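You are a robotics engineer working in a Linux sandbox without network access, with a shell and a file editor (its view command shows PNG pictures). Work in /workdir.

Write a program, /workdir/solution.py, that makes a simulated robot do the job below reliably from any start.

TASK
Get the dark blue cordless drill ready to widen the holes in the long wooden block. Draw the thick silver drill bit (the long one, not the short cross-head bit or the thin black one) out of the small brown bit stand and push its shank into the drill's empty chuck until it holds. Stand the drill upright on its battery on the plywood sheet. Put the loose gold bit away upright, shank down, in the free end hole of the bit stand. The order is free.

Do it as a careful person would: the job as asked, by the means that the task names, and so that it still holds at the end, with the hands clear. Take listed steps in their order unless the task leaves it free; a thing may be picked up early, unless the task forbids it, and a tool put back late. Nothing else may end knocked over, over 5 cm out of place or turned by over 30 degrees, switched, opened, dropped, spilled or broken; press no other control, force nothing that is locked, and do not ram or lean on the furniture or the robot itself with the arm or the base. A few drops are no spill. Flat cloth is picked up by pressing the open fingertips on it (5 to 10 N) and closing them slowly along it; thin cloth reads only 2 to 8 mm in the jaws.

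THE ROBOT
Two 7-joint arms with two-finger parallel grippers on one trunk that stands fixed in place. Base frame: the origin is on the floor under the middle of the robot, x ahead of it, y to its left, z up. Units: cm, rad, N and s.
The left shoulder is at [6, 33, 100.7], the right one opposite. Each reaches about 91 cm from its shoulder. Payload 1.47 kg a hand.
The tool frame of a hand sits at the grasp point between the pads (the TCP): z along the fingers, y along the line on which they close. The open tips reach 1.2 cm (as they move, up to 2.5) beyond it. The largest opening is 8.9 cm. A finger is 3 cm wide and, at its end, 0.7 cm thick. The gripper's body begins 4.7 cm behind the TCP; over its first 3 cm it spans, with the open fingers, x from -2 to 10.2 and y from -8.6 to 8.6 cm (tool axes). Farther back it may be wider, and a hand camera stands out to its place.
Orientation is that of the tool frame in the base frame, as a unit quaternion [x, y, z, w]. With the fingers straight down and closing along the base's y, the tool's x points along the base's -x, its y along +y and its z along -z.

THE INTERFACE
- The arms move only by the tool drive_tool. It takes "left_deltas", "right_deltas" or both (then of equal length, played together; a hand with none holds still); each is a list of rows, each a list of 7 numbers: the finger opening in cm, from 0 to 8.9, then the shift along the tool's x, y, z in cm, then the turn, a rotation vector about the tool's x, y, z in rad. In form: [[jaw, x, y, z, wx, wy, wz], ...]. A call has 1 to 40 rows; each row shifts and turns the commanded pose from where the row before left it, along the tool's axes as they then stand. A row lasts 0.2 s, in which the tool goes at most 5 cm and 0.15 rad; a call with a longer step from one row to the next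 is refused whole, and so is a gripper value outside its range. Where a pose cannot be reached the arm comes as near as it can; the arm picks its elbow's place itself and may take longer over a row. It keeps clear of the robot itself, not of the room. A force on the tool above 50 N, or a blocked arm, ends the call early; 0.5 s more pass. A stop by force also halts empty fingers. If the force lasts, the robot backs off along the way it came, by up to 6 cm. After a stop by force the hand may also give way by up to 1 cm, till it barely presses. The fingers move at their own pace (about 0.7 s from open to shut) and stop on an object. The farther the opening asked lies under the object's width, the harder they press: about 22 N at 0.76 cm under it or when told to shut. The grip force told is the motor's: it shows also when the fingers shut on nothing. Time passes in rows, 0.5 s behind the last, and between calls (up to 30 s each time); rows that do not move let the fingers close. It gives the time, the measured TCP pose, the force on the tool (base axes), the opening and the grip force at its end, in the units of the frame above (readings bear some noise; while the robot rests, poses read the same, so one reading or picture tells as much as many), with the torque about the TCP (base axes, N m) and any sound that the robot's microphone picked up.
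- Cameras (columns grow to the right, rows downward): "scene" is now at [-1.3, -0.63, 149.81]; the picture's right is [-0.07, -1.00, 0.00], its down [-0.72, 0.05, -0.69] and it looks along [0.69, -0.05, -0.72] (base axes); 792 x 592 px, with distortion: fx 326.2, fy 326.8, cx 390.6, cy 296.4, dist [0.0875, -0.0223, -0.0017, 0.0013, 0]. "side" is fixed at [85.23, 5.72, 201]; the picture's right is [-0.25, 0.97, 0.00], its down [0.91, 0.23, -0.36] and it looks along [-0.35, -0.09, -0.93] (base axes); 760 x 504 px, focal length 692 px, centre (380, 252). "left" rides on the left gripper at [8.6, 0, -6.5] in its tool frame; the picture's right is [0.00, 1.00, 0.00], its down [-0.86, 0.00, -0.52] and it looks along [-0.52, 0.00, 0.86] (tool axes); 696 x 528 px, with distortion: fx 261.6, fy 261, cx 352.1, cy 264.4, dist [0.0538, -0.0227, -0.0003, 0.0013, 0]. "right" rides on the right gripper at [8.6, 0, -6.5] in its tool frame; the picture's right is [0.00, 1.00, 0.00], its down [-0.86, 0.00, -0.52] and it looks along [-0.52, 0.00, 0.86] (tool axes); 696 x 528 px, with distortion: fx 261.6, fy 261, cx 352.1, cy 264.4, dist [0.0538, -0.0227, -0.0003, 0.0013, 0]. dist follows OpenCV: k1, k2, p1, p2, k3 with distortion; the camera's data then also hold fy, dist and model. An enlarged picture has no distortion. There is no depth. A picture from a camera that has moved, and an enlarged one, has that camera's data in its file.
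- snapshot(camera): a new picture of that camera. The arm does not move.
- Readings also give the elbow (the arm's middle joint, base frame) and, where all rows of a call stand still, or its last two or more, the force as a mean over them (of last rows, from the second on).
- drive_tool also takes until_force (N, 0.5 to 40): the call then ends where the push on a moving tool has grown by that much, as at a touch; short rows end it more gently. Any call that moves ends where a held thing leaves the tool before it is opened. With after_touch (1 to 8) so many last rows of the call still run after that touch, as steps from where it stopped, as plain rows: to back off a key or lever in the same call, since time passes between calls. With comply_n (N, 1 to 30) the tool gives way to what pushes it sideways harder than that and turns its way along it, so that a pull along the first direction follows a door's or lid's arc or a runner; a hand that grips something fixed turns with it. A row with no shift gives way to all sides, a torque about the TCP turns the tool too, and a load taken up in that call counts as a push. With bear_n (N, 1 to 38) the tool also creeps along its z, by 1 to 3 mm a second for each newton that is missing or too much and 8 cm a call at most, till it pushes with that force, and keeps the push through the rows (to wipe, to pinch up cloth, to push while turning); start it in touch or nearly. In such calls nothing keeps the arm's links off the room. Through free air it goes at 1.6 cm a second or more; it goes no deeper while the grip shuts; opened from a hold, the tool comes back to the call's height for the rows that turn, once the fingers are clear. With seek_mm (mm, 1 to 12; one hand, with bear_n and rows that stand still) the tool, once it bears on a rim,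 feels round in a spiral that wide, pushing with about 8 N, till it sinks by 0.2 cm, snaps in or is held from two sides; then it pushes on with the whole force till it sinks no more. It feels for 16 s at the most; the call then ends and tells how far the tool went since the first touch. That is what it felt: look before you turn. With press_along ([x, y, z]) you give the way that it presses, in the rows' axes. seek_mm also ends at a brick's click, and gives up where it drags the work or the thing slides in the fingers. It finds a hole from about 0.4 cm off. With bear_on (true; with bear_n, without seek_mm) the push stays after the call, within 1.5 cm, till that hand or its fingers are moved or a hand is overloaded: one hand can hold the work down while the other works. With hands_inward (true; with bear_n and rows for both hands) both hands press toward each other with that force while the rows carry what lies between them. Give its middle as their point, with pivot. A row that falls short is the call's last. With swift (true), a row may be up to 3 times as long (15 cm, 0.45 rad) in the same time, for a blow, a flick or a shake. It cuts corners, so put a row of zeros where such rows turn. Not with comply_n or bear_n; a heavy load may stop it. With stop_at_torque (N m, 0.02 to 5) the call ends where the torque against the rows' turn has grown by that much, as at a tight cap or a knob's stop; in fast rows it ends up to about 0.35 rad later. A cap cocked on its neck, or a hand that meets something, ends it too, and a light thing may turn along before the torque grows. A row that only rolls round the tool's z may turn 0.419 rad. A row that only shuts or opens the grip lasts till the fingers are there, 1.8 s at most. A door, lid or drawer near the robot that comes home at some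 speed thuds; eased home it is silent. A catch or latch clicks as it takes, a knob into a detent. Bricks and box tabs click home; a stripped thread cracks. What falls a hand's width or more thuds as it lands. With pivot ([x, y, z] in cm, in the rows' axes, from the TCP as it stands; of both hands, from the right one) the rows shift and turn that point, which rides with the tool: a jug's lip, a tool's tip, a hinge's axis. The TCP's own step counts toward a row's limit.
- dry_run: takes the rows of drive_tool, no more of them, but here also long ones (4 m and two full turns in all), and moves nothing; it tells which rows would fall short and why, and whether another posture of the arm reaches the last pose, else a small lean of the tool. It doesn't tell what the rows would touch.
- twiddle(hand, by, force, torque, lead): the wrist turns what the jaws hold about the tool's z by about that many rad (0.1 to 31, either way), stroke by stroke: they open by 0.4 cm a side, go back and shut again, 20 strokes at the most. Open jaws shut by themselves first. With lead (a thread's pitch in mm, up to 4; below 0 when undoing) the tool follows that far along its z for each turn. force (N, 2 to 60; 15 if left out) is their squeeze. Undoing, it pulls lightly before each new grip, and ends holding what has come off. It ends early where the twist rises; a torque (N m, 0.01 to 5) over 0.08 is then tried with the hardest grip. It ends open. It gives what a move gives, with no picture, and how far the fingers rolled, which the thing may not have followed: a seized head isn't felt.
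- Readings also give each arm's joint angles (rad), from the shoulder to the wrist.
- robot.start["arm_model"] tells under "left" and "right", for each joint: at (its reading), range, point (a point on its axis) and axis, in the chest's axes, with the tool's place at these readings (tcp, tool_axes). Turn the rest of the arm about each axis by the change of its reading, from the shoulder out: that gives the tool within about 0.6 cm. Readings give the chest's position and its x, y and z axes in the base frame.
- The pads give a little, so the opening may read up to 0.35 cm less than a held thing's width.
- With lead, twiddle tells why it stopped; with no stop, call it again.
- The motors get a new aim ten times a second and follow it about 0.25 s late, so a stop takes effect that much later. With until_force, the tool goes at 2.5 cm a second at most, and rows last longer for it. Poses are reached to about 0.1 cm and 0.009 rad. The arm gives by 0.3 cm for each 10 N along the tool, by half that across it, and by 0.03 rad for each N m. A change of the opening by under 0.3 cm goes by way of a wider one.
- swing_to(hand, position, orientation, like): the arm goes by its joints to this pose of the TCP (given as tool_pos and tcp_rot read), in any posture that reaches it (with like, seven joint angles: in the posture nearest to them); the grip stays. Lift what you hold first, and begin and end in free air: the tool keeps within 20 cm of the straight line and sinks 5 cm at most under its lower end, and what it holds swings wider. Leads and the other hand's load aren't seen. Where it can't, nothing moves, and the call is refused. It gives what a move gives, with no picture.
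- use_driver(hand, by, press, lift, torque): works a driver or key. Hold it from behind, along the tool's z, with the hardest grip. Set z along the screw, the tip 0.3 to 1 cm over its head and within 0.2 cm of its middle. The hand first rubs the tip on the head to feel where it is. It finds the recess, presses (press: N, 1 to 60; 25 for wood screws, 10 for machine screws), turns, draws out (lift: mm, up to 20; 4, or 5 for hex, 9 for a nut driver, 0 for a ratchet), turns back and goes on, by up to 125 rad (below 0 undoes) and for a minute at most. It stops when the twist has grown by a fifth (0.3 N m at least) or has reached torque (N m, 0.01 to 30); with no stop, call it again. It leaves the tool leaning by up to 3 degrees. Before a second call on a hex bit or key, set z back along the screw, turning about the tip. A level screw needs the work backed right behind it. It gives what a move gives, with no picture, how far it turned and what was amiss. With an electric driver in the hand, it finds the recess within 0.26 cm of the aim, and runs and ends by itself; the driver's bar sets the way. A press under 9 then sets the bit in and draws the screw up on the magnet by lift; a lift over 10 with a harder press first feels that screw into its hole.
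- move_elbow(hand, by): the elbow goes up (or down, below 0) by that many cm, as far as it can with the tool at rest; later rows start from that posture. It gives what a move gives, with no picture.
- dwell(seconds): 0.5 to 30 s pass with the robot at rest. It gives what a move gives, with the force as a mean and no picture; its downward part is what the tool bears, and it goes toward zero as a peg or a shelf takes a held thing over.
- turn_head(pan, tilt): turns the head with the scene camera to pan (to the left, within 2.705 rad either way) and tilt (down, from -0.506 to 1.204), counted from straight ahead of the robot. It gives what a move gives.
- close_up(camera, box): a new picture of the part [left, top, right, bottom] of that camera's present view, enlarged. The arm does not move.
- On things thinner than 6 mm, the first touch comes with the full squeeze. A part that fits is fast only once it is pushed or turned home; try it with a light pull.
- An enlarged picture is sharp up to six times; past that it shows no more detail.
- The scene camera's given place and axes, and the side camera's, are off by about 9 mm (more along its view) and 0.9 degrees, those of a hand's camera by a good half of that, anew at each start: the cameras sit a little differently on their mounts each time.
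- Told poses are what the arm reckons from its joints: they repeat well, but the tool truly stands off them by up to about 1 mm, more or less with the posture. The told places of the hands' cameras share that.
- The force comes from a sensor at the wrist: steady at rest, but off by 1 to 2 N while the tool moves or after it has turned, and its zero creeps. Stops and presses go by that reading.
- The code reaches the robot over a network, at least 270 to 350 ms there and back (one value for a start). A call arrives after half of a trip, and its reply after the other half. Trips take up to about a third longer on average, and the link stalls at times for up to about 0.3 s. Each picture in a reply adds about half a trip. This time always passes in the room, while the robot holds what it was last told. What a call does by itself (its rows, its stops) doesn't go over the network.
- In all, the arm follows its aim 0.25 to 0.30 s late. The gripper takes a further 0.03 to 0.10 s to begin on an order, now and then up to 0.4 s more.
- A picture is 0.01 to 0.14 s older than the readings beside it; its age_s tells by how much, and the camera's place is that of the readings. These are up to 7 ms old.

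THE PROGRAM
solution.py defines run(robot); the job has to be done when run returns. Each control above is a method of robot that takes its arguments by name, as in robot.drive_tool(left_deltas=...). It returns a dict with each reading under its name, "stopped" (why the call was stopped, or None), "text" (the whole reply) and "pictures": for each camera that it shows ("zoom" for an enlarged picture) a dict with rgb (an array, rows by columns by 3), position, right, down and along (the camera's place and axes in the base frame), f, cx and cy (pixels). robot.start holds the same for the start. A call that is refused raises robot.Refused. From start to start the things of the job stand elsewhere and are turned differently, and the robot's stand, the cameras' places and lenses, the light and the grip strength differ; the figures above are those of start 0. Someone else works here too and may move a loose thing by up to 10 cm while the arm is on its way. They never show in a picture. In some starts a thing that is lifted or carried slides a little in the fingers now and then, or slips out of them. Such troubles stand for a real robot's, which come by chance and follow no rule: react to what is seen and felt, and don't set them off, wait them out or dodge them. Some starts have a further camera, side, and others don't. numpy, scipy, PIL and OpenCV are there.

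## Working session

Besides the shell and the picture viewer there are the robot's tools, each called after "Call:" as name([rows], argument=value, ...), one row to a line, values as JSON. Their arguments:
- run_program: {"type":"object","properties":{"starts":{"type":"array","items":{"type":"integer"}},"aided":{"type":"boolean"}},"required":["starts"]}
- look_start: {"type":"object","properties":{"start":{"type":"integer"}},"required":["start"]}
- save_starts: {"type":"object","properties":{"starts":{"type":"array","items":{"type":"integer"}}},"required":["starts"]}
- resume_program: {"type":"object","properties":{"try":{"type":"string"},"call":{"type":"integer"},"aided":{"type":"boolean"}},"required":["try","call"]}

Start 0 reads:
t: 0.0
left_tool_pos: [28.85, 26.47, 130.48]
left_tcp_rot: [0.0, 1.0, 0.0, 0.0]
left_contact_force: [0.0, 0.0, 0.0]
left_moment: [0.0, 0.0, 0.0]
left_opening: 8.88
left_finger_force: 0.0
left_joint angles: [1.134, -0.52, -0.391, 1.398, -0.241, 2.217, -2.498]
left_elbow: [3.38, 43.21, 128.49]
right_tool_pos: [32.02, -1.12, 123.21]
right_tcp_rot: [0.001, 1.0, 0.001, 0.001]
right_contact_force: [0.0, 0.0, 0.0]
right_moment: [0.0, 0.0, 0.0]
right_opening: 8.88
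right_finger_force: 0.0
right_joint angles: [0.815, -0.073, 0.066, 1.342, 0.005, 1.871, -2.258]
right_elbow: [7.9, -30.49, 130.3]
chest position: [-0.02, 0.01, 100.71]
chest axes: [[1.0, 0.0, 0.0], [0.0, 1.0, 0.0], [0.0, 0.0, 1.0]]
head pan, tilt: [-0.07, 0.806]
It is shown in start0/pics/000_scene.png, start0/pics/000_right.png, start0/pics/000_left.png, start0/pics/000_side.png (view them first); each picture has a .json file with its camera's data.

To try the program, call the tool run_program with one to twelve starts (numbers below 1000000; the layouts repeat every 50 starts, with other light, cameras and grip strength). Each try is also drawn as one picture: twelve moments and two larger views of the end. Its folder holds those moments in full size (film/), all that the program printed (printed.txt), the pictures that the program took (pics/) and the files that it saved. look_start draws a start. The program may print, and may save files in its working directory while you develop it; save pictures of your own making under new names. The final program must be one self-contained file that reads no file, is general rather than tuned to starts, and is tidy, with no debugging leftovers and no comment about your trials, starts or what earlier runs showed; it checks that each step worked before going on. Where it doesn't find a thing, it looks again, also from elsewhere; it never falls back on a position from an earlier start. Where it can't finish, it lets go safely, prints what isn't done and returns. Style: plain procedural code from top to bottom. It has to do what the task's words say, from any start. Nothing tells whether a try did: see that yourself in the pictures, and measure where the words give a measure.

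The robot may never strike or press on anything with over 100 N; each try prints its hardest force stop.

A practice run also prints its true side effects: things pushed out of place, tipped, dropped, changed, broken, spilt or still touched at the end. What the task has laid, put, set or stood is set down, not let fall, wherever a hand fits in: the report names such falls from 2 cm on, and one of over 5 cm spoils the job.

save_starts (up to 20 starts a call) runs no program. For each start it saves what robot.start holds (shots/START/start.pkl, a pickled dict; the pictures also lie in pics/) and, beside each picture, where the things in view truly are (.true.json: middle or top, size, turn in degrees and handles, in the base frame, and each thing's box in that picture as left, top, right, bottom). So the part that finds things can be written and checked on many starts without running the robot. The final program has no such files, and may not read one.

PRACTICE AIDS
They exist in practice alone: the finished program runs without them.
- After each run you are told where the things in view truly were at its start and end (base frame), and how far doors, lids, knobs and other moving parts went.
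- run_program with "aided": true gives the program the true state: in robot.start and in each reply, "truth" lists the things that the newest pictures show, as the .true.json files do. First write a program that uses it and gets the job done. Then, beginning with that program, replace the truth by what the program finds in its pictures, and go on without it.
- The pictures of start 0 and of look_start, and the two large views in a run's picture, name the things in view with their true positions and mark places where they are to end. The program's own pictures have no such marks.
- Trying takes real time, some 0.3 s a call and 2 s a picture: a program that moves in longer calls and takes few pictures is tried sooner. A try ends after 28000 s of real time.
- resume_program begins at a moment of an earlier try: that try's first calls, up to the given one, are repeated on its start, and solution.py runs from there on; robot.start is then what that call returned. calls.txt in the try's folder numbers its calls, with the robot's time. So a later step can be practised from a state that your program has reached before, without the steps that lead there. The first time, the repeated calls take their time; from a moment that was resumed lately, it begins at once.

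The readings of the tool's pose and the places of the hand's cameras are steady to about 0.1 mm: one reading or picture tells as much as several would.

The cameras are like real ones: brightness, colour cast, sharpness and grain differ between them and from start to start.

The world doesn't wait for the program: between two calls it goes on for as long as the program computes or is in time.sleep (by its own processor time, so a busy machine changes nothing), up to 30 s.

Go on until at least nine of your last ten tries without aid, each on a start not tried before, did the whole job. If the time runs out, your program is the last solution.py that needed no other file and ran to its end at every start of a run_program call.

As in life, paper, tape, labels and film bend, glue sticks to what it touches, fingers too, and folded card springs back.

```bash
cd /workdir && ls -laR . | head -50 && cat start0/pics/*.json && nproc && free -g && python3 -c "import cv2, scipy, numpy; print(cv2.__version__, scipy.__version__, numpy.__version__)"; pip list 2>/dev/null
```

```text
.:
total 16
drwxr-xr-x  4 agent agent 4096 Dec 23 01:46 .
drwxr-xr-x 22 root  root  4096 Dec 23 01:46 ..
drwxr-xr-x  2 agent agent 4096 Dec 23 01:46 pics
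drwxr-xr-x  3 agent agent 4096 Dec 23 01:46 start0

./pics:
total 8
drwxr-xr-x 2 agent agent 4096 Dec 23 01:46 .
drwxr-xr-x 4 agent agent 4096 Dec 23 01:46 ..

./start0:
total 12
drwxr-xr-x 3 agent agent 4096 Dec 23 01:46 .
drwxr-xr-x 4 agent agent 4096 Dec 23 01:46 ..
drwxr-xr-x 2 agent agent 4096 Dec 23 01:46 pics

./start0/pics:
total 2228
drwxr-xr-x 2 agent agent   4096 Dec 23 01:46 .
drwxr-xr-x 3 agent agent   4096 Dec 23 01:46 ..
-rw-r--r-- 1 agent agent    270 Jan  1  1970 000_left.json
-rw-r--r-- 1 agent agent 522881 Jan  1  1970 000_left.png
-rw-r--r-- 1 agent agent    272 Jan  1  1970 000_right.json
-rw-r--r-- 1 agent agent 530826 Jan  1  1970 000_right.png
-rw-r--r-- 1 agent agent    275 Jan  1  1970 000_scene.json
-rw-r--r-- 1 agent agent 693760 Jan  1  1970 000_scene.png
-rw-r--r-- 1 agent agent    194 Jan  1  1970 000_side.json
-rw-r--r-- 1 agent agent 502426 Jan  1  1970 000_side.png
{"position": [20.22, 26.35, 136.95], "right": [0.0012, 1.0, 0.0013], "down": [0.8565, -0.0017, 0.516], "along": [0.516, 0.0005, -0.8565], "f": 261.6, "cx": 352.1, "cy": 264.4, "fy": 261.0, "dist": [0.0538, -0.0227, -0.0003, 0.0013, 0], "model": "radial", "age_s": 0.043}{"position": [23.48, -1.15, 129.67], "right": [0.0025, 1.0, 0.0026], "down": [0.8557, -0.0034, 0.5176], "along": [0.5176, 0.0009, -0.8557], "f": 261.6, "cx": 352.1, "cy": 264.4, "fy": 261.0, "dist": [0.0538, -0.0227, -0.0003, 0.0013, 0], "model": "radial", "age_s": 0.033}{"position": [-1.3, -0.63, 149.81], "right": [-0.0701, -0.9975, 0.0], "down": [-0.7198, 0.0506, -0.6924], "along": [0.6907, -0.0485, -0.7215], "f": 326.2, "cx": 390.6, "cy": 296.4, "fy": 326.8, "dist": [0.0875, -0.0223, -0.0017, 0.0013, 0], "model": "radial", "age_s": 0.036}{"position": [85.23, 5.72, 201.0], "right": [-0.2466, 0.9691, 0.0], "down":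 [0.9052, 0.2303, -0.3571], "along": [-0.3461, -0.0881, -0.9341], "f": 692.4, "cx": 380.0, "cy": 252.0, "age_s": 0.041}2
               total        used        free      shared  buff/cache   available
Mem:               3           0           3           0           0           3
Swap:              0           0           0
4.12.0 1.16.1 2.3.5
```

View /workdir/start0/pics/000_scene.png

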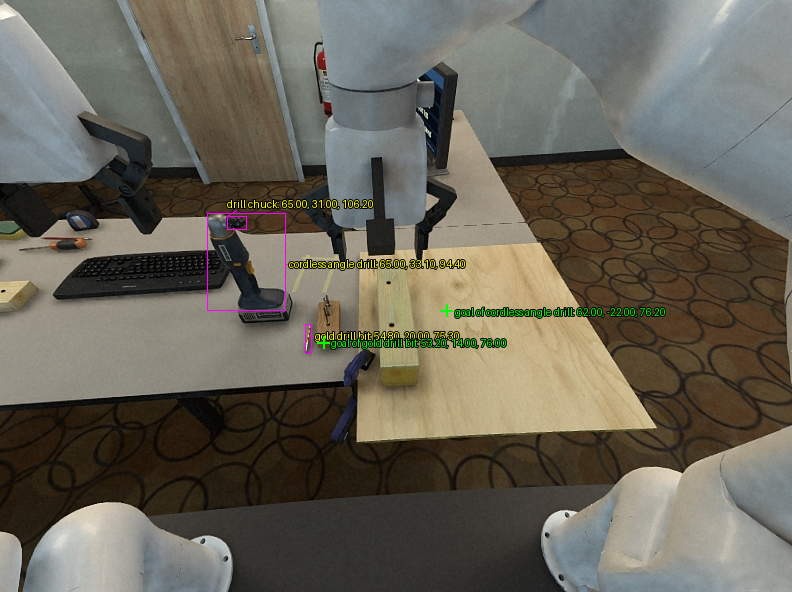

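View /workdir/start0/pics/000_right.png

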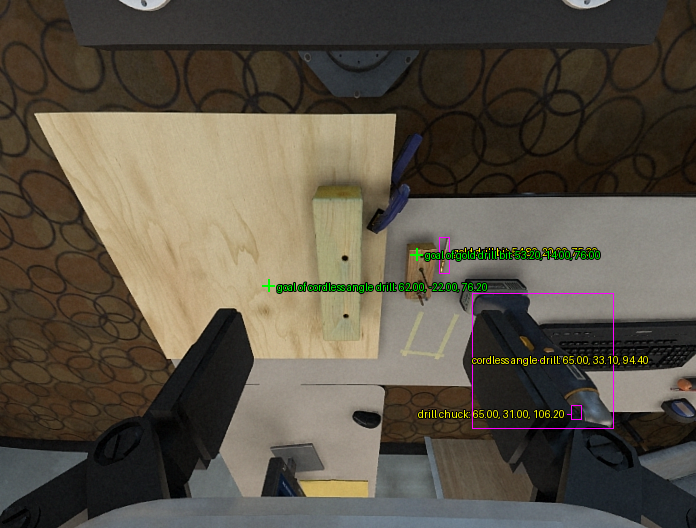

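View /workdir/start0/pics/000_left.png

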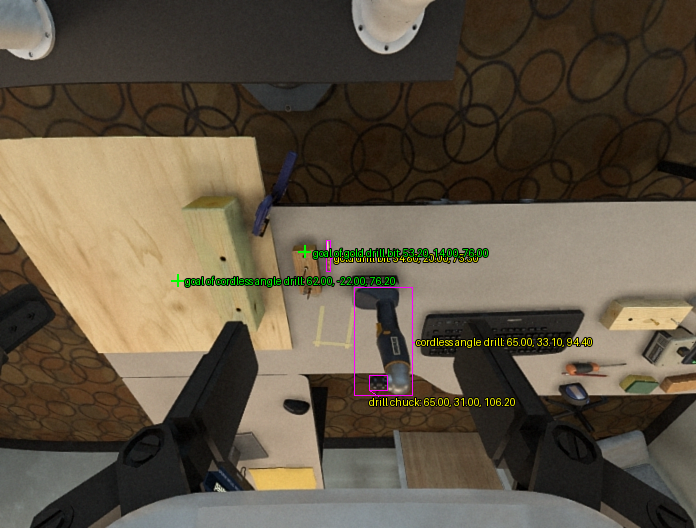

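View /workdir/start0/pics/000_side.png

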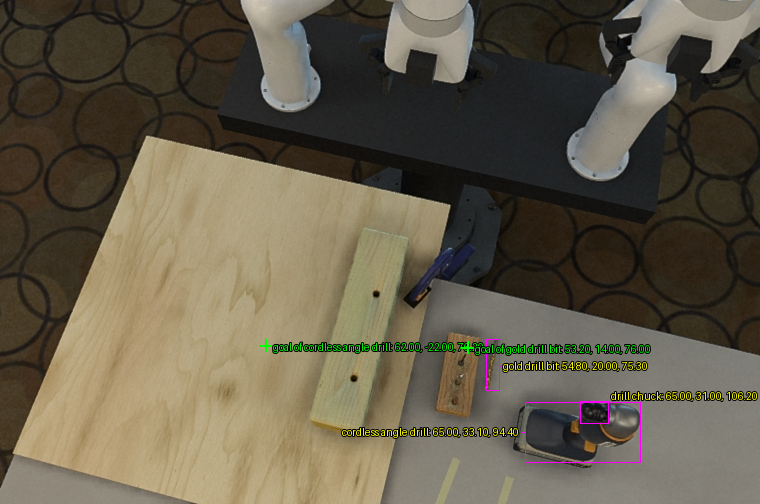

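Call:
save_starts(starts=[0,1,2,3,4,5,6,7,8,9,10,11,12,13,14,15,16,17,18,19])

```text
shots/0: start.pkl, pics/000_scene.true.json, pics/000_right.true.json, pics/000_left.true.json, pics/000_side.true.json
shots/1: start.pkl, pics/000_scene.true.json, pics/000_right.true.json, pics/000_left.true.json, pics/000_side.true.json
shots/2: start.pkl, pics/000_scene.true.json, pics/000_right.true.json, pics/000_left.true.json, pics/000_side.true.json
shots/3: start.pkl, pics/000_scene.true.json, pics/000_right.true.json, pics/000_left.true.json, pics/000_side.true.json
shots/4: start.pkl, pics/000_scene.true.json, pics/000_right.true.json, pics/000_left.true.json, pics/000_side.true.json
shots/5: start.pkl, pics/000_scene.true.json, pics/000_right.true.json, pics/000_left.true.json, pics/000_side.true.json
shots/6: start.pkl, pics/000_scene.true.json, pics/000_right.true.json, pics/000_left.true.json, pics/000_side.true.json
shots/7: start.pkl, pics/000_scene.true.json, pics/000_right.true.json, pics/000_left.true.json, pics/000_side.true.json
shots/8: start.pkl, pics/000_scene.true.json, pics/000_right.true.json, pics/000_left.true.json, pics/000_side.true.json
shots/9: start.pkl, pics/000_scene.true.json, pics/000_right.true.json, pics/000_left.true.json, pics/000_side.true.json
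shots/10: start.pkl, pics/000_scene.true.json, pics/000_right.true.json, pics/000_left.true.json, pics/000_side.true.json
shots/11: start.pkl, pics/000_scene.true.json, pics/000_right.true.json, pics/000_left.true.json, pics/000_side.true.json
shots/12: start.pkl, pics/000_scene.true.json, pics/000_right.true.json, pics/000_left.true.json, pics/000_side.true.json
shots/13: start.pkl, pics/000_scene.true.json, pics/000_right.true.json, pics/000_left.true.json, pics/000_side.true.json
shots/14: start.pkl, pics/000_scene.true.json, pics/000_right.true.json, pics/000_left.true.json, pics/000_side.true.json
shots/15: start.pkl, pics/000_scene.true.json, pics/000_right.true.json, pics/000_left.true.json, pics/000_side.true.json
shots/16: start.pkl, pics/000_scene.true.json, pics/000_right.true.json, pics/000_left.true.json, pics/000_side.true.json
shots/17: start.pkl, pics/000_scene.true.json, pics/000_right.true.json, pics/000_left.true.json, pics/000_side.true.json
shots/18: start.pkl, pics/000_scene.true.json, pics/000_right.true.json, pics/000_left.true.json, pics/000_side.true.json
shots/19: start.pkl, pics/000_scene.true.json, pics/000_right.true.json, pics/000_left.true.json, pics/000_side.true.json
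```

Call:
look_start(start=1)

```text
t: 0.0
left_tool_pos: [30.38, 24.69, 126.85]
left_tcp_rot: [0.0, 1.0, -0.001, 0.0]
left_contact_force: [0.0, 0.0, 0.0]
left_moment: [0.0, 0.0, 0.0]
left_opening: 8.9
left_finger_force: 0.1
left_joint angles: [1.119, -0.56, -0.389, 1.569, -0.232, 2.084, -2.473]
left_elbow: [2.81, 44.2, 128.09]
right_tool_pos: [38.14, -8.73, 122.7]
right_tcp_rot: [0.001, 1.0, 0.001, 0.001]
right_contact_force: [0.0, 0.0, 0.0]
right_moment: [0.0, 0.0, 0.0]
right_opening: 8.9
right_finger_force: 0.0
right_joint angles: [0.552, -0.115, 0.084, 1.403, 0.01, 1.85, -2.503]
right_elbow: [7.28, -31.7, 130.39]
chest position: [-0.0, 0.0, 100.7]
chest axes: [[1.0, 0.0, 0.0], [0.0, 1.0, 0.0], [0.0, 0.0, 1.0]]
head pan, tilt: [-0.07, 0.766]
pictures: runs/002_start1/pics/000_scene.png, runs/002_start1/pics/000_right.png, runs/002_start1/pics/000_left.png, runs/002_start1/pics/000_side.png
```

```bash
cd /workdir && cat shots/0/pics/000_scene.true.json; echo; cat shots/0/pics/000_side.true.json; echo; cat shots/1/pics/000_scene.true.json; echo; python3 -c "
import pickle
d=pickle.load(open('shots/0/start.pkl','rb'))
for k,v in d.items():
    if k=='pictures':
        for c,p in v.items(): print(c,{a:(b if a!='rgb' else b.shape) for a,b in p.items()})
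    else: print(k,repr(v))
"; ls shots/0/pics
```

```text
{"time_s": 0.0, "things": [{"name": "drill chuck", "centre": [65.0, 31.0, 106.2], "moves": "turns", "axis": [0.0, -1.0, 0.0], "pivot": [65.0, 32.7, 106.2], "now": -0.0, "shut_open": [0.0, 360.0], "box": [227, 216, 246, 229]}, {"name": "cordless angle drill", "centre": [65.0, 33.1, 94.4], "size": [11.9, 7.0, 27.4], "yaw": -90.0, "tilt": 0, "foot_top_z": [80.6, 108.1], "box": [207, 213, 285, 310]}, {"name": "plywood sheet", "top": [62.0, -22.0, 76.2], "size": [54.0, 40.0], "yaw": 90.0}, {"name": "gold drill bit", "centre": [54.8, 20.0, 75.3], "size": [0.7, 0.7, 9.5], "yaw": 90.0, "tilt": 90, "foot_top_z": [75.0, 75.7], "box": [305, 324, 311, 353]}, {"name": "first bit stand hole", "top": [53.2, 14.0, 76.0], "size": [0.9, 0.9], "yaw": -177.0}]}
{"time_s": 0.0, "things": [{"name": "drill chuck", "centre": [65.0, 31.0, 106.2], "moves": "turns", "axis": [0.0, -1.0, 0.0], "pivot": [65.0, 32.7, 106.2], "now": -0.0, "shut_open": [0.0, 360.0], "box": [580, 401, 608, 423]}, {"name": "cordless angle drill", "centre": [65.0, 33.1, 94.4], "size": [11.9, 7.0, 27.4], "yaw": -90.0, "tilt": 0, "foot_top_z": [80.6, 108.1], "box": [525, 402, 640, 462]}, {"name": "plywood sheet", "top": [62.0, -22.0, 76.2], "size": [54.0, 40.0], "yaw": 90.0}, {"name": "gold drill bit", "centre": [54.8, 20.0, 75.3], "size": [0.7, 0.7, 9.5], "yaw": 90.0, "tilt": 90, "foot_top_z": [75.0, 75.7], "box": [486, 339, 499, 390]}, {"name": "first bit stand hole", "top": [53.2, 14.0, 76.0], "size": [0.9, 0.9], "yaw": -177.0}]}
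{"time_s": 0.0, "things": [{"name": "drill chuck", "centre": [70.0, 26.0, 106.2], "moves": "turns", "axis": [0.0, -1.0, 0.0], "pivot": [70.0, 27.7, 106.2], "now": -0.0, "shut_open": [0.0, 360.0], "box": [232, 225, 251, 237]}, {"name": "cordless angle drill", "centre": [70.0, 28.1, 94.4], "size": [11.9, 7.0, 27.4], "yaw": -90.0, "tilt": 0, "foot_top_z": [80.6, 108.1], "box": [211, 221, 284, 323]}, {"name": "plywood sheet", "top": [67.0, -27.0, 76.2], "size": [54.0, 40.0], "yaw": 90.0}, {"name": "gold drill bit", "centre": [59.8, 15.0, 75.3], "size": [0.7, 0.7, 9.5], "yaw": 90.0, "tilt": 90, "foot_top_z": [75.0, 75.7], "box": [305, 339, 312, 368]}, {"name": "first bit stand hole", "top": [47.2, 21.7, 76.0], "size": [0.9, 0.9], "yaw": -159.0}]}
stopped None
text 't: 0.0\nleft_tool_pos: [28.85, 26.47, 130.48]\nleft_tcp_rot: [0.0, 1.0, 0.0, 0.0]\nleft_contact_force: [0.0, 0.0, 0.0]\nleft_moment: [0.0, 0.0, 0.0]\nleft_opening: 8.88\nleft_finger_force: 0.0\nleft_joint angles: [1.134, -0.52, -0.391, 1.398, -0.241, 2.217, -2.498]\nleft_elbow: [3.38, 43.21, 128.49]\nright_tool_pos: [32.02, -1.12, 123.21]\nright_tcp_rot: [0.001, 1.0, 0.001, 0.001]\nright_contact_force: [0.0, 0.0, 0.0]\nright_moment: [0.0, 0.0, 0.0]\nright_opening: 8.88\nright_finger_force: 0.0\nright_joint angles: [0.815, -0.073, 0.066, 1.342, 0.005, 1.871, -2.258]\nright_elbow: [7.9, -30.49, 130.3]\nchest position: [-0.02, 0.01, 100.71]\nchest axes: [[1.0, 0.0, 0.0], [0.0, 1.0, 0.0], [0.0, 0.0, 1.0]]\nhead pan, tilt: [-0.07, 0.806]'
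t 0.0
left_tool_pos [28.85, 26.47, 130.48]
left_tcp_rot [0.0, 1.0, 0.0, 0.0]
left_contact_force [0.0, 0.0, 0.0]
left_moment [0.0, 0.0, 0.0]
left_opening 8.88
left_finger_force 0.0
left_joint angles [1.134, -0.52, -0.391, 1.398, -0.241, 2.217, -2.498]
left_elbow [3.38, 43.21, 128.49]
right_tool_pos [32.02, -1.12, 123.21]
right_tcp_rot [0.001, 1.0, 0.001, 0.001]
right_contact_force [0.0, 0.0, 0.0]
right_moment [0.0, 0.0, 0.0]
right_opening 8.88
right_finger_force 0.0
right_joint angles [0.815, -0.073, 0.066, 1.342, 0.005, 1.871, -2.258]
right_elbow [7.9, -30.49, 130.3]
chest position [-0.02, 0.01, 100.71]
chest axes [[1.0, 0.0, 0.0], [0.0, 1.0, 0.0], [0.0, 0.0, 1.0]]
head pan, tilt [-0.07, 0.806]
scene {'position': array([ -1.3 ,  -0.63, 149.81]), 'right': array([-0.0701, -0.9975,  0.    ]), 'down': array([-0.7198,  0.0506, -0.6924]), 'along': array([ 0.6907, -0.0485, -0.7215]), 'f': 326.2, 'cx': 390.6, 'cy': 296.4, 'fy': 326.8, 'dist': array([ 0.0875, -0.0223, -0.0017,  0.0013,  0.    ]), 'model': 'radial', 'age_s': 0.036, 'rgb': (592, 792, 3)}
right {'position': array([ 23.48,  -1.15, 129.67]), 'right': array([0.0025, 1.    , 0.0026]), 'down': array([ 0.8557, -0.0034,  0.5176]), 'along': array([ 0.5176,  0.0009, -0.8557]), 'f': 261.6, 'cx': 352.1, 'cy': 264.4, 'fy': 261.0, 'dist': array([ 0.0538, -0.0227, -0.0003,  0.0013,  0.    ]), 'model': 'radial', 'age_s': 0.033, 'rgb': (528, 696, 3)}
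left {'position': array([ 20.22,  26.35, 136.95]), 'right': array([0.0012, 1.    , 0.0013]), 'down': array([ 0.8565, -0.0017,  0.516 ]), 'along': array([ 5.160e-01,  5.000e-04, -8.565e-01]), 'f': 261.6, 'cx': 352.1, 'cy': 264.4, 'fy': 261.0, 'dist': array([ 0.0538, -0.0227, -0.0003,  0.0013,  0.    ]), 'model': 'radial', 'age_s': 0.043, 'rgb': (528, 696, 3)}
side {'position': array([ 85.23,   5.72, 201.  ]), 'right': array([-0.2466,  0.9691,  0.    ]), 'down': array([ 0.9052,  0.2303, -0.3571]), 'along': array([-0.3461, -0.0881, -0.9341]), 'f': 692.4, 'cx': 380.0, 'cy': 252.0, 'age_s': 0.041, 'rgb': (504, 760, 3)}
arm_model {'left': {'at': [1.13377, -0.52081, -0.3913, 1.39818, -0.24016, 2.21692, -2.49809], 'range': [[-3.05433, 3.05433], [-2.02458, 2.05949], [-3.05433, 3.05433], [-0.05236, 3.15905], [-3.05433, 3.05433], [-1.65806, 3.10669], [-3.05433, 3.05433]], 'point': [[6.0, 33.0, 0.0], [6.0, 33.0, 0.0], [-0.17, 46.21, 25.42], [3.43, 43.24, 27.83], [22.78, 31.02, 54.46], [22.78, 31.02, 54.46], [28.86, 26.46, 44.76]], 'axis': [[0.0, 0.0, -1.0], [0.906, 0.4232, 0.0], [0.2106, -0.4508, -0.8674], [0.6975, 0.691, -0.1898], [-0.6385, 0.4793, -0.6022], [0.6002, 0.7998, 0.0001], [-0.0002, 0.0, 1.0]], 'slides': [False, False, False, False, False, False, False], 'tcp': [28.86, 26.46, 29.78], 'tool_axes': [[-1.0, 0.0002, -0.0002], [0.0002, 1.0, 0.0], [0.0002, 0.0, -1.0]]}, 'right': {'at': [0.81489, -0.07313, 0.06597, 1.34181, 0.00454, 1.87029, -2.25811], 'range': [[-3.05433, 3.05433], [-2.02458, 2.05949], [-3.05433, 3.05433], [-0.05236, 3.15905], [-3.05433, 3.05433], [-1.65806, 3.10669], [-3.05433, 3.05433]], 'point': [[6.0, -33.0, 0.0], [6.0, -33.0, 0.0], [4.53, -34.56, 29.22], [7.86, -30.52, 29.6], [27.15, -7.02, 47.19], [27.15, -7.02, 47.19], [32.0, -1.14, 37.5]], 'axis': [[0.0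, 0.0, 1.0], [-0.7276, 0.686, 0.0], [-0.0501, -0.0531, 0.9973], [-0.7711, 0.6367, -0.0048], [0.6068, 0.7372, 0.2973], [-0.772, 0.6357, -0.0005], [0.0019, 0.0015, -1.0]], 'slides': [False, False, False, False, False, False, False], 'tcp': [32.03, -1.12, 22.52], 'tool_axes': [[-1.0, 0.0015, -0.0019], [0.0015, 1.0, 0.0015], [0.0019, 0.0015, -1.0]]}}
000_left.json
000_left.png
000_left.true.json
000_right.json
000_right.png
000_right.true.json
000_scene.json
000_scene.png
000_scene.true.json
000_side.json
000_side.png
000_side.true.json
```

Call:
save_starts(starts=[20,21,22,23,24,25,26,27,28,29,30,31,32,33,34,35,36,37,38,39])

```text
shots/20: start.pkl, pics/000_scene.true.json, pics/000_right.true.json, pics/000_left.true.json, pics/000_side.true.json
shots/21: start.pkl, pics/000_scene.true.json, pics/000_right.true.json, pics/000_left.true.json, pics/000_side.true.json
shots/22: start.pkl, pics/000_scene.true.json, pics/000_right.true.json, pics/000_left.true.json, pics/000_side.true.json
shots/23: start.pkl, pics/000_scene.true.json, pics/000_right.true.json, pics/000_left.true.json, pics/000_side.true.json
shots/24: start.pkl, pics/000_scene.true.json, pics/000_right.true.json, pics/000_left.true.json, pics/000_side.true.json
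shots/25: start.pkl, pics/000_scene.true.json, pics/000_right.true.json, pics/000_left.true.json, pics/000_side.true.json
shots/26: start.pkl, pics/000_scene.true.json, pics/000_right.true.json, pics/000_left.true.json, pics/000_side.true.json
shots/27: start.pkl, pics/000_scene.true.json, pics/000_right.true.json, pics/000_left.true.json, pics/000_side.true.json
shots/28: start.pkl, pics/000_scene.true.json, pics/000_right.true.json, pics/000_left.true.json, pics/000_side.true.json
shots/29: start.pkl, pics/000_scene.true.json, pics/000_right.true.json, pics/000_left.true.json, pics/000_side.true.json
shots/30: start.pkl, pics/000_scene.true.json, pics/000_right.true.json, pics/000_left.true.json, pics/000_side.true.json
shots/31: start.pkl, pics/000_scene.true.json, pics/000_right.true.json, pics/000_left.true.json, pics/000_side.true.json
shots/32: start.pkl, pics/000_scene.true.json, pics/000_right.true.json, pics/000_left.true.json, pics/000_side.true.json
shots/33: start.pkl, pics/000_scene.true.json, pics/000_right.true.json, pics/000_left.true.json, pics/000_side.true.json
shots/34: start.pkl, pics/000_scene.true.json, pics/000_right.true.json, pics/000_left.true.json, pics/000_side.true.json
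shots/35: start.pkl, pics/000_scene.true.json, pics/000_right.true.json, pics/000_left.true.json, pics/000_side.true.json
shots/36: start.pkl, pics/000_scene.true.json, pics/000_right.true.json, pics/000_left.true.json, pics/000_side.true.json
shots/37: start.pkl, pics/000_scene.true.json, pics/000_right.true.json, pics/000_left.true.json, pics/000_side.true.json
shots/38: start.pkl, pics/000_scene.true.json, pics/000_right.true.json, pics/000_left.true.json, pics/000_side.true.json
shots/39: start.pkl, pics/000_scene.true.json, pics/000_right.true.json, pics/000_left.true.json, pics/000_side.true.json
```

```bash
cd /workdir && cat > tab.py <<'E'
import json,glob,pickle
for s in range(40):
    th={}
    for f in glob.glob(f'shots/{s}/pics/*.true.json'):
        for t in json.load(open(f))['things']: th[t['name']]=t
    d=pickle.load(open(f'shots/{s}/start.pkl','rb'))
    o=f'{s:2d} '
    for n in ['cordless angle drill','plywood sheet','gold drill bit','first bit stand hole']:
        t=th.pop(n,None)
        if t: o+=f"{n[:5]} {t.get('centre',t.get('top'))} {t['yaw']:.0f} {t.get('tilt','')} | "
    t=th.pop('drill chuck',None)
    print(o,t and t['axis'],list(th), list(d['pictures']))
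for s in range(40):
    d=pickle.load(open(f'shots/{s}/start.pkl','rb'))
    print(s,d['left_tool_pos'],d['right_tool_pos'],d['chest position'],d['head pan, tilt'],d['pictures']['scene']['position'],[(p['f'],p['rgb'].shape[:2]) for p in d['pictures'].values()])
E
python3 tab.py
```

```text
 0 cordl [65.0, 33.1, 94.4] -90 0 | plywo [62.0, -22.0, 76.2] 90  | gold  [54.8, 20.0, 75.3] 90 90 | first [53.2, 14.0, 76.0] -177  |  [0.0, -1.0, 0.0] [] ['scene', 'right', 'left', 'side']
 1 cordl [70.0, 28.1, 94.4] -90 0 | plywo [67.0, -27.0, 76.2] 90  | gold  [59.8, 15.0, 75.3] 90 90 | first [47.2, 21.7, 76.0] -159  |  [0.0, -1.0, 0.0] [] ['scene', 'right', 'left', 'side']
 2 cordl [65.0, 28.1, 94.4] -90 0 | plywo [62.0, -27.0, 76.2] 90  | gold  [54.7, 15.0, 75.3] 90 90 | first [52.9, 21.8, 76.0] -7  |  [0.0, -1.0, 0.0] [] ['scene', 'right', 'left', 'side']
 3 cordl [65.0, 23.1, 94.4] -90 0 | plywo [62.0, -32.0, 76.2] 90  | gold  [54.8, 10.0, 75.3] 90 90 | first [54.2, 21.9, 76.0] 19  |  [0.0, -1.0, 0.0] ['drill direction switch', 'drill trigger', 'thick silver drill bit'] ['scene', 'right', 'left', 'side']
 4 cordl [70.0, 28.1, 94.4] -90 0 | plywo [67.0, -27.0, 76.2] 90  | gold  [59.8, 15.0, 75.3] 90 90 | first [73.1, 7.8, 76.0] 11  |  [0.0, -1.0, 0.0] [] ['scene', 'right', 'left', 'side']
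 5 cordl [60.0, 28.1, 94.4] -90 0 | plywo [57.0, -27.0, 76.2] 90  | gold  [49.8, 15.0, 75.3] 90 90 | first [59.9, 15.2, 76.0] 108  |  [0.0, -1.0, 0.0] ['drill direction switch', 'drill trigger'] ['scene', 'right', 'left', 'side']
 6 cordl [70.0, 28.1, 94.4] -90 0 | plywo [67.0, -27.0, 76.2] 90  | gold  [59.7, 15.0, 75.3] 90 90 | first [60.1, 28.1, 76.0] 18  |  [0.0, -1.0, 0.0] [] ['scene', 'right', 'left', 'side']
 7 cordl [65.0, 33.1, 94.4] -90 0 | plywo [62.0, -22.0, 76.2] 90  | gold  [54.8, 20.0, 75.3] 90 90 | first [51.2, 28.6, 76.0] -23  |  [0.0, -1.0, 0.0] ['thick silver drill bit', 'cross-head driver bit'] ['scene', 'right', 'left', 'side']
 8 cordl [65.0, 23.1, 94.4] -90 0 | plywo [62.0, -32.0, 76.2] 90  | gold  [54.8, 10.0, 75.3] 90 90 | first [46.7, 24.5, 76.0] 106  |  [0.0, -1.0, 0.0] ['bar clamp', 'wooden block', 'drill direction switch'] ['scene', 'right', 'left', 'side']
 9 cordl [65.0, 28.1, 94.4] -90 0 | plywo [62.0, -27.0, 76.2] 90  | gold  [54.8, 15.0, 75.3] 90 90 | first [54.1, 6.8, 76.0] -169  |  [0.0, -1.0, 0.0] [] ['scene', 'right', 'left', 'side']
10 cordl [70.0, 28.1, 94.4] -90 0 | plywo [67.0, -27.0, 76.2] 90  | gold  [59.7, 15.0, 75.3] 90 90 | first [68.8, 8.2, 76.0] 5  |  [0.0, -1.0, 0.0] [] ['scene', 'right', 'left', 'side']
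11 cordl [65.0, 28.1, 94.4] -90 0 | plywo [62.0, -27.0, 76.2] 90  | gold  [54.8, 15.0, 75.3] 90 90 | first [46.3, 27.3, 76.0] -160  |  [0.0, -1.0, 0.0] ['drill direction switch', 'bar clamp', 'drill trigger'] ['scene', 'right', 'left', 'side']
12 cordl [70.0, 28.1, 94.4] -90 0 | plywo [67.0, -27.0, 76.2] 90  | gold  [59.7, 15.0, 75.3] 90 90 | first [68.1, 7.5, 76.0] 5  |  [0.0, -1.0, 0.0] [] ['scene', 'right', 'left', 'side']
13 cordl [65.0, 28.1, 94.4] -90 0 | plywo [62.0, -27.0, 76.2] 90  | gold  [54.8, 15.0, 75.3] 90 90 | first [44.0, 30.1, 76.0] 118  |  [0.0, -1.0, 0.0] ['bar clamp', 'wooden block'] ['scene', 'right', 'left', 'side']
14 cordl [65.0, 28.1, 94.4] -90 0 | plywo [62.0, -27.0, 76.2] 90  | gold  [54.8, 15.0, 75.3] 90 90 | first [70.0, 8.9, 76.0] 6  |  [0.0, -1.0, 0.0] [] ['scene', 'right', 'left', 'side']
15 cordl [70.0, 28.1, 94.4] -90 0 | plywo [67.0, -27.0, 76.2] 90  | gold  [59.7, 15.0, 75.3] 90 90 | first [61.4, 9.8, 76.0] 158  |  [0.0, -1.0, 0.0] [] ['scene', 'right', 'left', 'side']
16 cordl [65.0, 33.1, 94.4] -90 0 | plywo [62.0, -22.0, 76.2] 90  | gold  [54.8, 20.0, 75.3] 90 90 | first [56.3, 11.6, 76.0] -179  |  [0.0, -1.0, 0.0] ['wooden block', 'bar clamp'] ['scene', 'right', 'left', 'side']
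17 cordl [70.0, 33.1, 94.4] -90 0 | plywo [67.0, -22.0, 76.2] 90  | gold  [59.7, 20.0, 75.3] 90 90 | first [59.5, 36.3, 76.0] 44  |  [0.0, -1.0, 0.0] [] ['scene', 'right', 'left', 'side']
18 cordl [65.0, 23.1, 94.4] -90 0 | plywo [62.0, -32.0, 76.2] 90  | gold  [54.7, 10.0, 75.3] 90 90 | first [56.1, 17.3, 76.0] -91  |  [0.0, -1.0, 0.0] ['drill direction switch', 'bar clamp', 'drill trigger'] ['scene', 'right', 'left', 'side']
19 cordl [65.0, 28.1, 94.4] -90 0 | plywo [62.0, -27.0, 76.2] 90  | gold  [54.8, 15.0, 75.3] 90 90 | first [57.8, 22.5, 76.0] 9  |  [0.0, -1.0, 0.0] ['drill direction switch', 'drill trigger'] ['scene', 'right', 'left', 'side']
20 cordl [65.0, 33.1, 94.4] -90 0 | plywo [62.0, -22.0, 76.2] 90  | gold  [54.8, 20.0, 75.3] 90 90 | first [67.1, 11.5, 76.0] -17  |  [0.0, -1.0, 0.0] ['wooden block', 'bar clamp', 'drill direction switch'] ['scene', 'right', 'left', 'side']
21 cordl [65.0, 28.1, 94.4] -90 0 | plywo [62.0, -27.0, 76.2] 90  | gold  [54.7, 15.0, 75.3] 90 90 | first [84.7, 26.0, 76.0] -14  |  [0.0, -1.0, 0.0] ['wooden block', 'bar clamp', 'drill direction switch'] ['scene', 'right', 'left', 'side']
22 cordl [70.0, 28.1, 94.4] -90 0 | plywo [67.0, -27.0, 76.2] 90  | gold  [59.8, 15.0, 75.3] 90 90 | first [71.9, 6.4, 76.0] -17  |  [0.0, -1.0, 0.0] [] ['scene', 'right', 'left', 'side']
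23 cordl [60.0, 23.1, 94.4] -90 0 | plywo [57.0, -32.0, 76.2] 90  | gold  [49.7, 10.0, 75.3] 90 90 | first [51.6, 16.3, 76.0] -15  |  [0.0, -1.0, 0.0] [] ['scene', 'right', 'left', 'side']
24 cordl [60.0, 33.1, 94.4] -90 0 | plywo [57.0, -22.0, 76.2] 90  | gold  [49.8, 20.0, 75.3] 90 90 | first [48.9, 14.8, 76.0] 166  |  [0.0, -1.0, 0.0] ['wooden block'] ['scene', 'right', 'left', 'side']
25 cordl [65.0, 33.1, 94.4] -90 0 | plywo [62.0, -22.0, 76.2] 90  | gold  [54.7, 20.0, 75.3] 90 90 | first [59.2, 11.6, 76.0] -166  |  [0.0, -1.0, 0.0] ['wooden block', 'bar clamp', 'drill direction switch'] ['scene', 'right', 'left', 'side']
26 cordl [65.0, 23.1, 94.4] -90 0 | plywo [62.0, -32.0, 76.2] 90  | gold  [54.7, 10.0, 75.3] 90 90 | first [68.7, 2.5, 76.0] 11  |  [0.0, -1.0, 0.0] ['drill direction switch'] ['scene', 'right', 'left', 'side']
27 cordl [65.0, 28.1, 94.4] -90 0 | plywo [62.0, -27.0, 76.2] 90  | gold  [54.8, 15.0, 75.3] 90 90 | first [55.5, 10.3, 76.0] -179  |  [0.0, -1.0, 0.0] [] ['scene', 'right', 'left', 'side']
28 cordl [70.0, 23.1, 94.4] -90 0 | plywo [67.0, -32.0, 76.2] 90  | gold  [59.8, 10.0, 75.3] 90 90 | first [59.5, 26.4, 76.0] 102  |  [0.0, -1.0, 0.0] ['bar clamp'] ['scene', 'right', 'left', 'side']
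29 cordl [65.0, 23.1, 94.4] -90 0 | plywo [62.0, -32.0, 76.2] 90  | gold  [54.8, 10.0, 75.3] 90 90 | first [50.1, 14.7, 76.0] -99  |  [0.0, -1.0, 0.0] ['bar clamp', 'wooden block', 'drill direction switch'] ['scene', 'right', 'left', 'side']
30 cordl [60.0, 23.1, 94.4] -90 0 | plywo [57.0, -32.0, 76.2] 90  | gold  [49.7, 10.0, 75.3] 90 90 | first [48.3, 26.7, 76.0] 104  |  [0.0, -1.0, 0.0] ['wooden block', 'bar clamp', 'drill direction switch', 'drill trigger'] ['scene', 'right', 'left', 'side']
31 cordl [65.0, 23.1, 94.4] -90 0 | plywo [62.0, -32.0, 76.2] 90  | gold  [54.8, 10.0, 75.3] 90 90 | first [67.9, 4.4, 76.0] 8  |  [0.0, -1.0, 0.0] [] ['scene', 'right', 'left', 'side']
32 cordl [60.0, 23.1, 94.4] -90 0 | plywo [57.0, -32.0, 76.2] 90  | gold  [49.7, 10.0, 75.3] 90 90 | first [49.8, 23.1, 76.0] 52  |  [0.0, -1.0, 0.0] ['drill direction switch', 'drill trigger'] ['scene', 'right', 'left', 'side']
33 cordl [60.0, 28.1, 94.4] -90 0 | plywo [57.0, -27.0, 76.2] 90  | gold  [49.7, 15.0, 75.3] 90 90 | first [62.8, 7.8, 76.0] -90  |  [0.0, -1.0, 0.0] ['wooden block', 'bar clamp', 'drill direction switch'] ['scene', 'right', 'left', 'side']
34 cordl [70.0, 23.1, 94.4] -90 0 | plywo [67.0, -32.0, 76.2] 90  | gold  [59.7, 10.0, 75.3] 90 90 | first [70.2, 2.0, 76.0] -86  |  [0.0, -1.0, 0.0] [] ['scene', 'right', 'left', 'side']
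35 cordl [65.0, 28.1, 94.4] -90 0 | plywo [62.0, -27.0, 76.2] 90  | gold  [54.8, 15.0, 75.3] 90 90 | first [54.7, 28.6, 76.0] 33  |  [0.0, -1.0, 0.0] ['bar clamp', 'wooden block'] ['scene', 'right', 'left', 'side']
36 cordl [70.0, 23.1, 94.4] -90 0 | plywo [67.0, -32.0, 76.2] 90  | gold  [59.7, 10.0, 75.3] 90 90 | first [46.8, 19.2, 76.0] -161  |  [0.0, -1.0, 0.0] ['bar clamp', 'wooden block'] ['scene', 'right', 'left', 'side']
37 cordl [65.0, 28.1, 94.4] -90 0 | plywo [62.0, -27.0, 76.2] 90  | gold  [54.8, 15.0, 75.3] 90 90 | first [52.5, 7.9, 76.0] 177  |  [0.0, -1.0, 0.0] [] ['scene', 'right', 'left', 'side']
38 cordl [60.0, 23.1, 94.4] -90 0 | plywo [57.0, -32.0, 76.2] 90  | gold  [49.8, 10.0, 75.3] 90 90 | first [48.7, 4.1, 76.0] 175  |  [0.0, -1.0, 0.0] ['wooden block', 'bar clamp'] ['scene', 'right', 'left', 'side']
39 cordl [65.0, 23.1, 94.4] -90 0 | plywo [62.0, -32.0, 76.2] 90  | gold  [54.8, 10.0, 75.3] 90 90 | first [64.0, 2.8, 76.0] -3  |  [0.0, -1.0, 0.0] [] ['scene', 'right', 'left', 'side']
0 [28.85, 26.47, 130.48] [32.02, -1.12, 123.21] [-0.02, 0.01, 100.71] [-0.07, 0.806] [ -1.3   -0.63 149.81] [(326.2, (592, 792)), (261.6, (528, 696)), (261.6, (528, 696)), (692.4, (504, 760))]
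1 [30.38, 24.69, 126.85] [38.14, -8.73, 122.7] [-0.0, 0.0, 100.7] [-0.07, 0.766] [ -1.09  -0.63 150.17] [(358.3, (592, 792)), (261.6, (528, 696)), (261.6, (528, 696)), (390.6, (504, 760))]
2 [29.37, 25.96, 127.32] [31.89, -3.33, 121.8] [-0.0, -0.0, 100.7] [-0.047, 0.744] [ -0.96  -0.43 150.38] [(396.6, (592, 792)), (261.6, (528, 696)), (261.6, (528, 696)), (479.4, (504, 760))]
3 [32.85, 21.23, 122.75] [31.44, -6.0, 123.09] [0.02, 0.01, 100.7] [-0.209, 0.862] [ -1.8   -1.78 149.33] [(289.9, (592, 792)), (261.6, (528, 696)), (261.6, (528, 696)), (435.4, (504, 760))]
4 [23.68, 56.48, 131.17] [31.53, -5.7, 127.18] [-0.01, 0.03, 100.68] [-0.15, 0.899] [ -1.94  -1.25 149.01] [(289.4, (592, 792)), (261.6, (528, 696)), (261.6, (528, 696)), (333.4, (504, 760))]
5 [31.53, 23.24, 123.56] [31.29, -6.86, 126.93] [-0.0, 0.01, 100.7] [-0.084, 0.895] [ -1.85  -0.7  149.04] [(332.2, (592, 792)), (261.6, (528, 696)), (261.6, (528, 696)), (523.9, (504, 760))]
6 [30.98, 23.96, 121.08] [32.03, -1.77, 125.14] [0.0, -0.01, 100.69] [-0.136, 0.712] [ -0.86  -1.28 150.68] [(320.0, (592, 792)), (261.6, (528, 696)), (261.6, (528, 696)), (529.5, (504, 760))]
7 [27.01, 28.33, 120.93] [31.98, -1.66, 122.64] [-0.01, 0.0, 100.7] [-0.098, 0.833] [ -1.48  -0.85 149.57] [(337.1, (592, 792)), (261.6, (528, 696)), (261.6, (528, 696)), (522.7, (504, 760))]
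8 [33.14, 20.9, 125.6] [37.92, -9.57, 118.5] [-0.01, 0.02, 100.7] [-0.257, 0.693] [ -1.01  -2.41 150.85] [(337.4, (592, 792)), (261.6, (528, 696)), (261.6, (528, 696)), (692.4, (504, 760))]
9 [23.17, 56.85, 130.54] [31.75, -4.36, 121.96] [0.0, 0.01, 100.71] [-0.145, 0.948] [ -2.27  -1.16 148.61] [(356.3, (592, 792)), (261.6, (528, 696)), (261.6, (528, 696)), (692.4, (504, 760))]
10 [32.02, 22.61, 128.67] [38.18, -8.8, 120.92] [0.02, 0.01, 100.69] [-0.113, 0.719] [ -0.88  -1.05 150.62] [(336.1, (592, 792)), (261.6, (528, 696)), (261.6, (528, 696)), (436.9, (504, 760))]
11 [31.41, 23.36, 122.05] [31.91, -3.12, 120.74] [-0.0, 0.0, 100.69] [-0.152, 0.733] [ -1.    -1.4  150.48] [(323.0, (592, 792)), (261.6, (528, 696)), (261.6, (528, 696)), (486.4, (504, 760))]
12 [32.04, 22.5, 125.14] [31.32, -6.71, 123.06] [0.0, 0.01, 100.7] [-0.051, 0.654] [ -0.54  -0.48 151.22] [(374.1, (592, 792)), (261.6, (528, 696)), (261.6, (528, 696)), (692.4, (504, 760))]
13 [29.04, 26.19, 128.56] [39.15, -1.5, 118.5] [0.0, 0.02, 100.72] [-0.024, 0.75] [ -0.99  -0.22 150.31] [(363.2, (592, 792)), (261.6, (528, 696)), (261.6, (528, 696)), (426.2, (504, 760))]
14 [23.26, 56.81, 128.14] [31.77, -4.21, 124.21] [0.01, 0.02, 100.7] [-0.038, 0.93] [ -2.06  -0.31 148.76] [(316.0, (592, 792)), (261.6, (528, 696)), (261.6, (528, 696)), (342.7, (504, 760))]
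15 [32.69, 21.56, 121.35] [31.12, -7.84, 126.67] [0.0, 0.01, 100.7] [-0.014, 0.791] [-1.1900e+00 -1.2000e-01  1.4996e+02] [(346.9, (592, 792)), (261.6, (528, 696)), (261.6, (528, 696)), (692.4, (504, 760))]
16 [21.44, 57.92, 125.23] [38.71, -6.06, 118.49] [0.0, -0.02, 100.7] [-0.079, 0.829] [ -1.44  -0.69 149.61] [(386.7, (592, 792)), (261.6, (528, 696)), (261.6, (528, 696)), (575.7, (504, 760))]
17 [23.06, 22.21, 131.09] [32.01, -1.63, 120.8] [-0.0, -0.0, 100.71] [0.021, 0.815] [ -1.34   0.19 149.73] [(311.3, (592, 792)), (261.6, (528, 696)), (261.6, (528, 696)), (375.7, (504, 760))]
18 [32.26, 22.24, 121.67] [31.72, -4.65, 118.49] [-0.0, 0.01, 100.7] [-0.208, 0.803] [ -0.74  -1.99 149.08] [(341.1, (592, 792)), (261.6, (528, 696)), (261.6, (528, 696)), (692.4, (504, 760))]
19 [30.44, 24.64, 121.53] [31.34, -6.53, 127.25] [0.01, 0.01, 100.71] [-0.204, 0.778] [ -1.32  -1.84 150.06] [(285.6, (592, 792)), (261.6, (528, 696)), (261.6, (528, 696)), (613.0, (504, 760))]
20 [29.97, 25.18, 121.35] [39.04, -2.19, 118.51] [0.01, -0.01, 100.69] [0.068, 0.874] [ -1.71   0.58 149.23] [(284.1, (592, 792)), (261.6, (528, 696)), (261.6, (528, 696)), (440.5, (504, 760))]
21 [32.92, 21.24, 125.15] [38.58, -6.62, 118.52] [0.01, 0.0, 100.71] [-0.098, 0.848] [ -1.57  -0.84 149.44] [(350.6, (592, 792)), (261.6, (528, 696)), (261.6, (528, 696)), (556.8, (504, 760))]
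22 [33.04, 21.0, 122.54] [37.62, -10.68, 122.97] [-0.01, -0.0, 100.69] [-0.042, 0.733] [ -0.89  -0.39 150.49] [(361.8, (592, 792)), (261.6, (528, 696)), (261.6, (528, 696)), (443.1, (504, 760))]
23 [27.63, 16.22, 129.77] [31.88, -3.25, 125.99] [-0.01, -0.0, 100.7] [-0.058, 0.771] [ -1.1   -0.53 150.13] [(299.7, (592, 792)), (261.6, (528, 696)), (261.6, (528, 696)), (477.3, (504, 760))]
24 [24.48, 20.65, 131.08] [38.69, -5.9, 123.24] [0.0, -0.0, 100.7] [-0.145, 0.775] [ -1.21  -1.31 150.09] [(288.6, (592, 792)), (261.6, (528, 696)), (261.6, (528, 696)), (640.7, (504, 760))]
25 [29.61, 25.61, 121.08] [38.88, -4.34, 118.51] [0.01, 0.01, 100.7] [-0.051, 0.892] [ -1.81  -0.42 149.07] [(388.6, (592, 792)), (261.6, (528, 696)), (261.6, (528, 696)), (509.0, (504, 760))]
26 [32.9, 21.22, 124.55] [36.75, -13.64, 124.43] [0.01, -0.0, 100.68] [-0.154, 0.703] [ -0.85  -1.44 150.76] [(322.7, (592, 792)), (261.6, (528, 696)), (261.6, (528, 696)), (412.7, (504, 760))]
27 [29.04, 65.72, 122.23] [31.72, -5.05, 123.91] [-0.0, -0.01, 100.7] [-0.052, 0.927] [ -2.04  -0.43 148.79] [(320.0, (592, 792)), (261.6, (528, 696)), (261.6, (528, 696)), (578.3, (504, 760))]
28 [31.99, 22.58, 122.42] [38.73, -5.93, 120.93] [0.0, -0.01, 100.71] [-0.216, 0.658] [ -0.77  -2.08 151.19] [(370.5, (592, 792)), (261.6, (528, 696)), (261.6, (528, 696)), (396.7, (504, 760))]
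29 [32.05, 22.52, 123.65] [37.42, -11.63, 118.48] [-0.01, 0.01, 100.7] [-0.187, 0.915] [ -2.1   -1.53 148.87] [(399.8, (592, 792)), (261.6, (528, 696)), (261.6, (528, 696)), (598.9, (504, 760))]
30 [25.58, 19.31, 131.3] [38.52, -6.98, 118.5] [0.01, -0.0, 100.71] [-0.117, 0.864] [ -1.68  -1.01 149.32] [(399.7, (592, 792)), (261.6, (528, 696)), (261.6, (528, 696)), (692.4, (504, 760))]
31 [32.99, 21.17, 128.26] [31.32, -6.63, 128.25] [0.01, 0.0, 100.7] [-0.026, 0.864] [ -1.63  -0.23 149.3 ] [(283.0, (592, 792)), (261.6, (528, 696)), (261.6, (528, 696)), (687.3, (504, 760))]
32 [31.04, 23.83, 125.06] [30.86, -8.66, 127.68] [-0.0, -0.0, 100.71] [-0.166, 0.85] [ -1.66  -1.42 149.42] [(386.0, (592, 792)), (261.6, (528, 696)), (261.6, (528, 696)), (416.3, (504, 760))]
33 [26.34, 18.28, 130.19] [39.03, -3.38, 118.51] [0.01, -0.01, 100.69] [-0.098, 0.92] [ -2.02  -0.8  148.84] [(364.5, (592, 792)), (261.6, (528, 696)), (261.6, (528, 696)), (494.9, (504, 760))]
34 [26.92, 17.36, 131.12] [30.95, -8.21, 125.3] [-0.01, -0.0, 100.71] [-0.258, 0.639] [ -0.78  -2.49 151.38] [(311.3, (592, 792)), (261.6, (528, 696)), (261.6, (528, 696)), (656.5, (504, 760))]
35 [32.19, 22.31, 127.22] [39.15, -1.35, 118.48] [0.0, 0.0, 100.7] [0.01, 0.833] [-1.4400e+00  8.0000e-02  1.4957e+02] [(321.0, (592, 792)), (261.6, (528, 696)), (261.6, (528, 696)), (431.7, (504, 760))]
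36 [31.86, 22.75, 127.25] [38.92, -4.22, 118.51] [-0.0, 0.0, 100.69] [-0.068, 0.663] [ -0.59  -0.65 151.14] [(289.9, (592, 792)), (261.6, (528, 696)), (261.6, (528, 696)), (537.5, (504, 760))]
37 [23.1, 56.91, 128.68] [31.19, -7.22, 125.52] [0.0, 0.02, 100.69] [-0.192, 0.96] [ -2.4   -1.51 148.51] [(311.5, (592, 792)), (261.6, (528, 696)), (261.6, (528, 696)), (347.6, (504, 760))]
38 [29.05, 13.49, 130.55] [37.76, -10.37, 121.35] [-0.01, 0.0, 100.71] [-0.199, 0.855] [ -1.74  -1.71 149.39] [(398.4, (592, 792)), (261.6, (528, 696)), (261.6, (528, 696)), (416.8, (504, 760))]
39 [25.01, 55.4, 129.45] [38.24, -8.44, 122.37] [-0.01, 0.0, 100.7] [-0.098, 0.848] [ -1.57  -0.85 149.44] [(368.8, (592, 792)), (261.6, (528, 696)), (261.6, (528, 696)), (542.7, (504, 760))]
```

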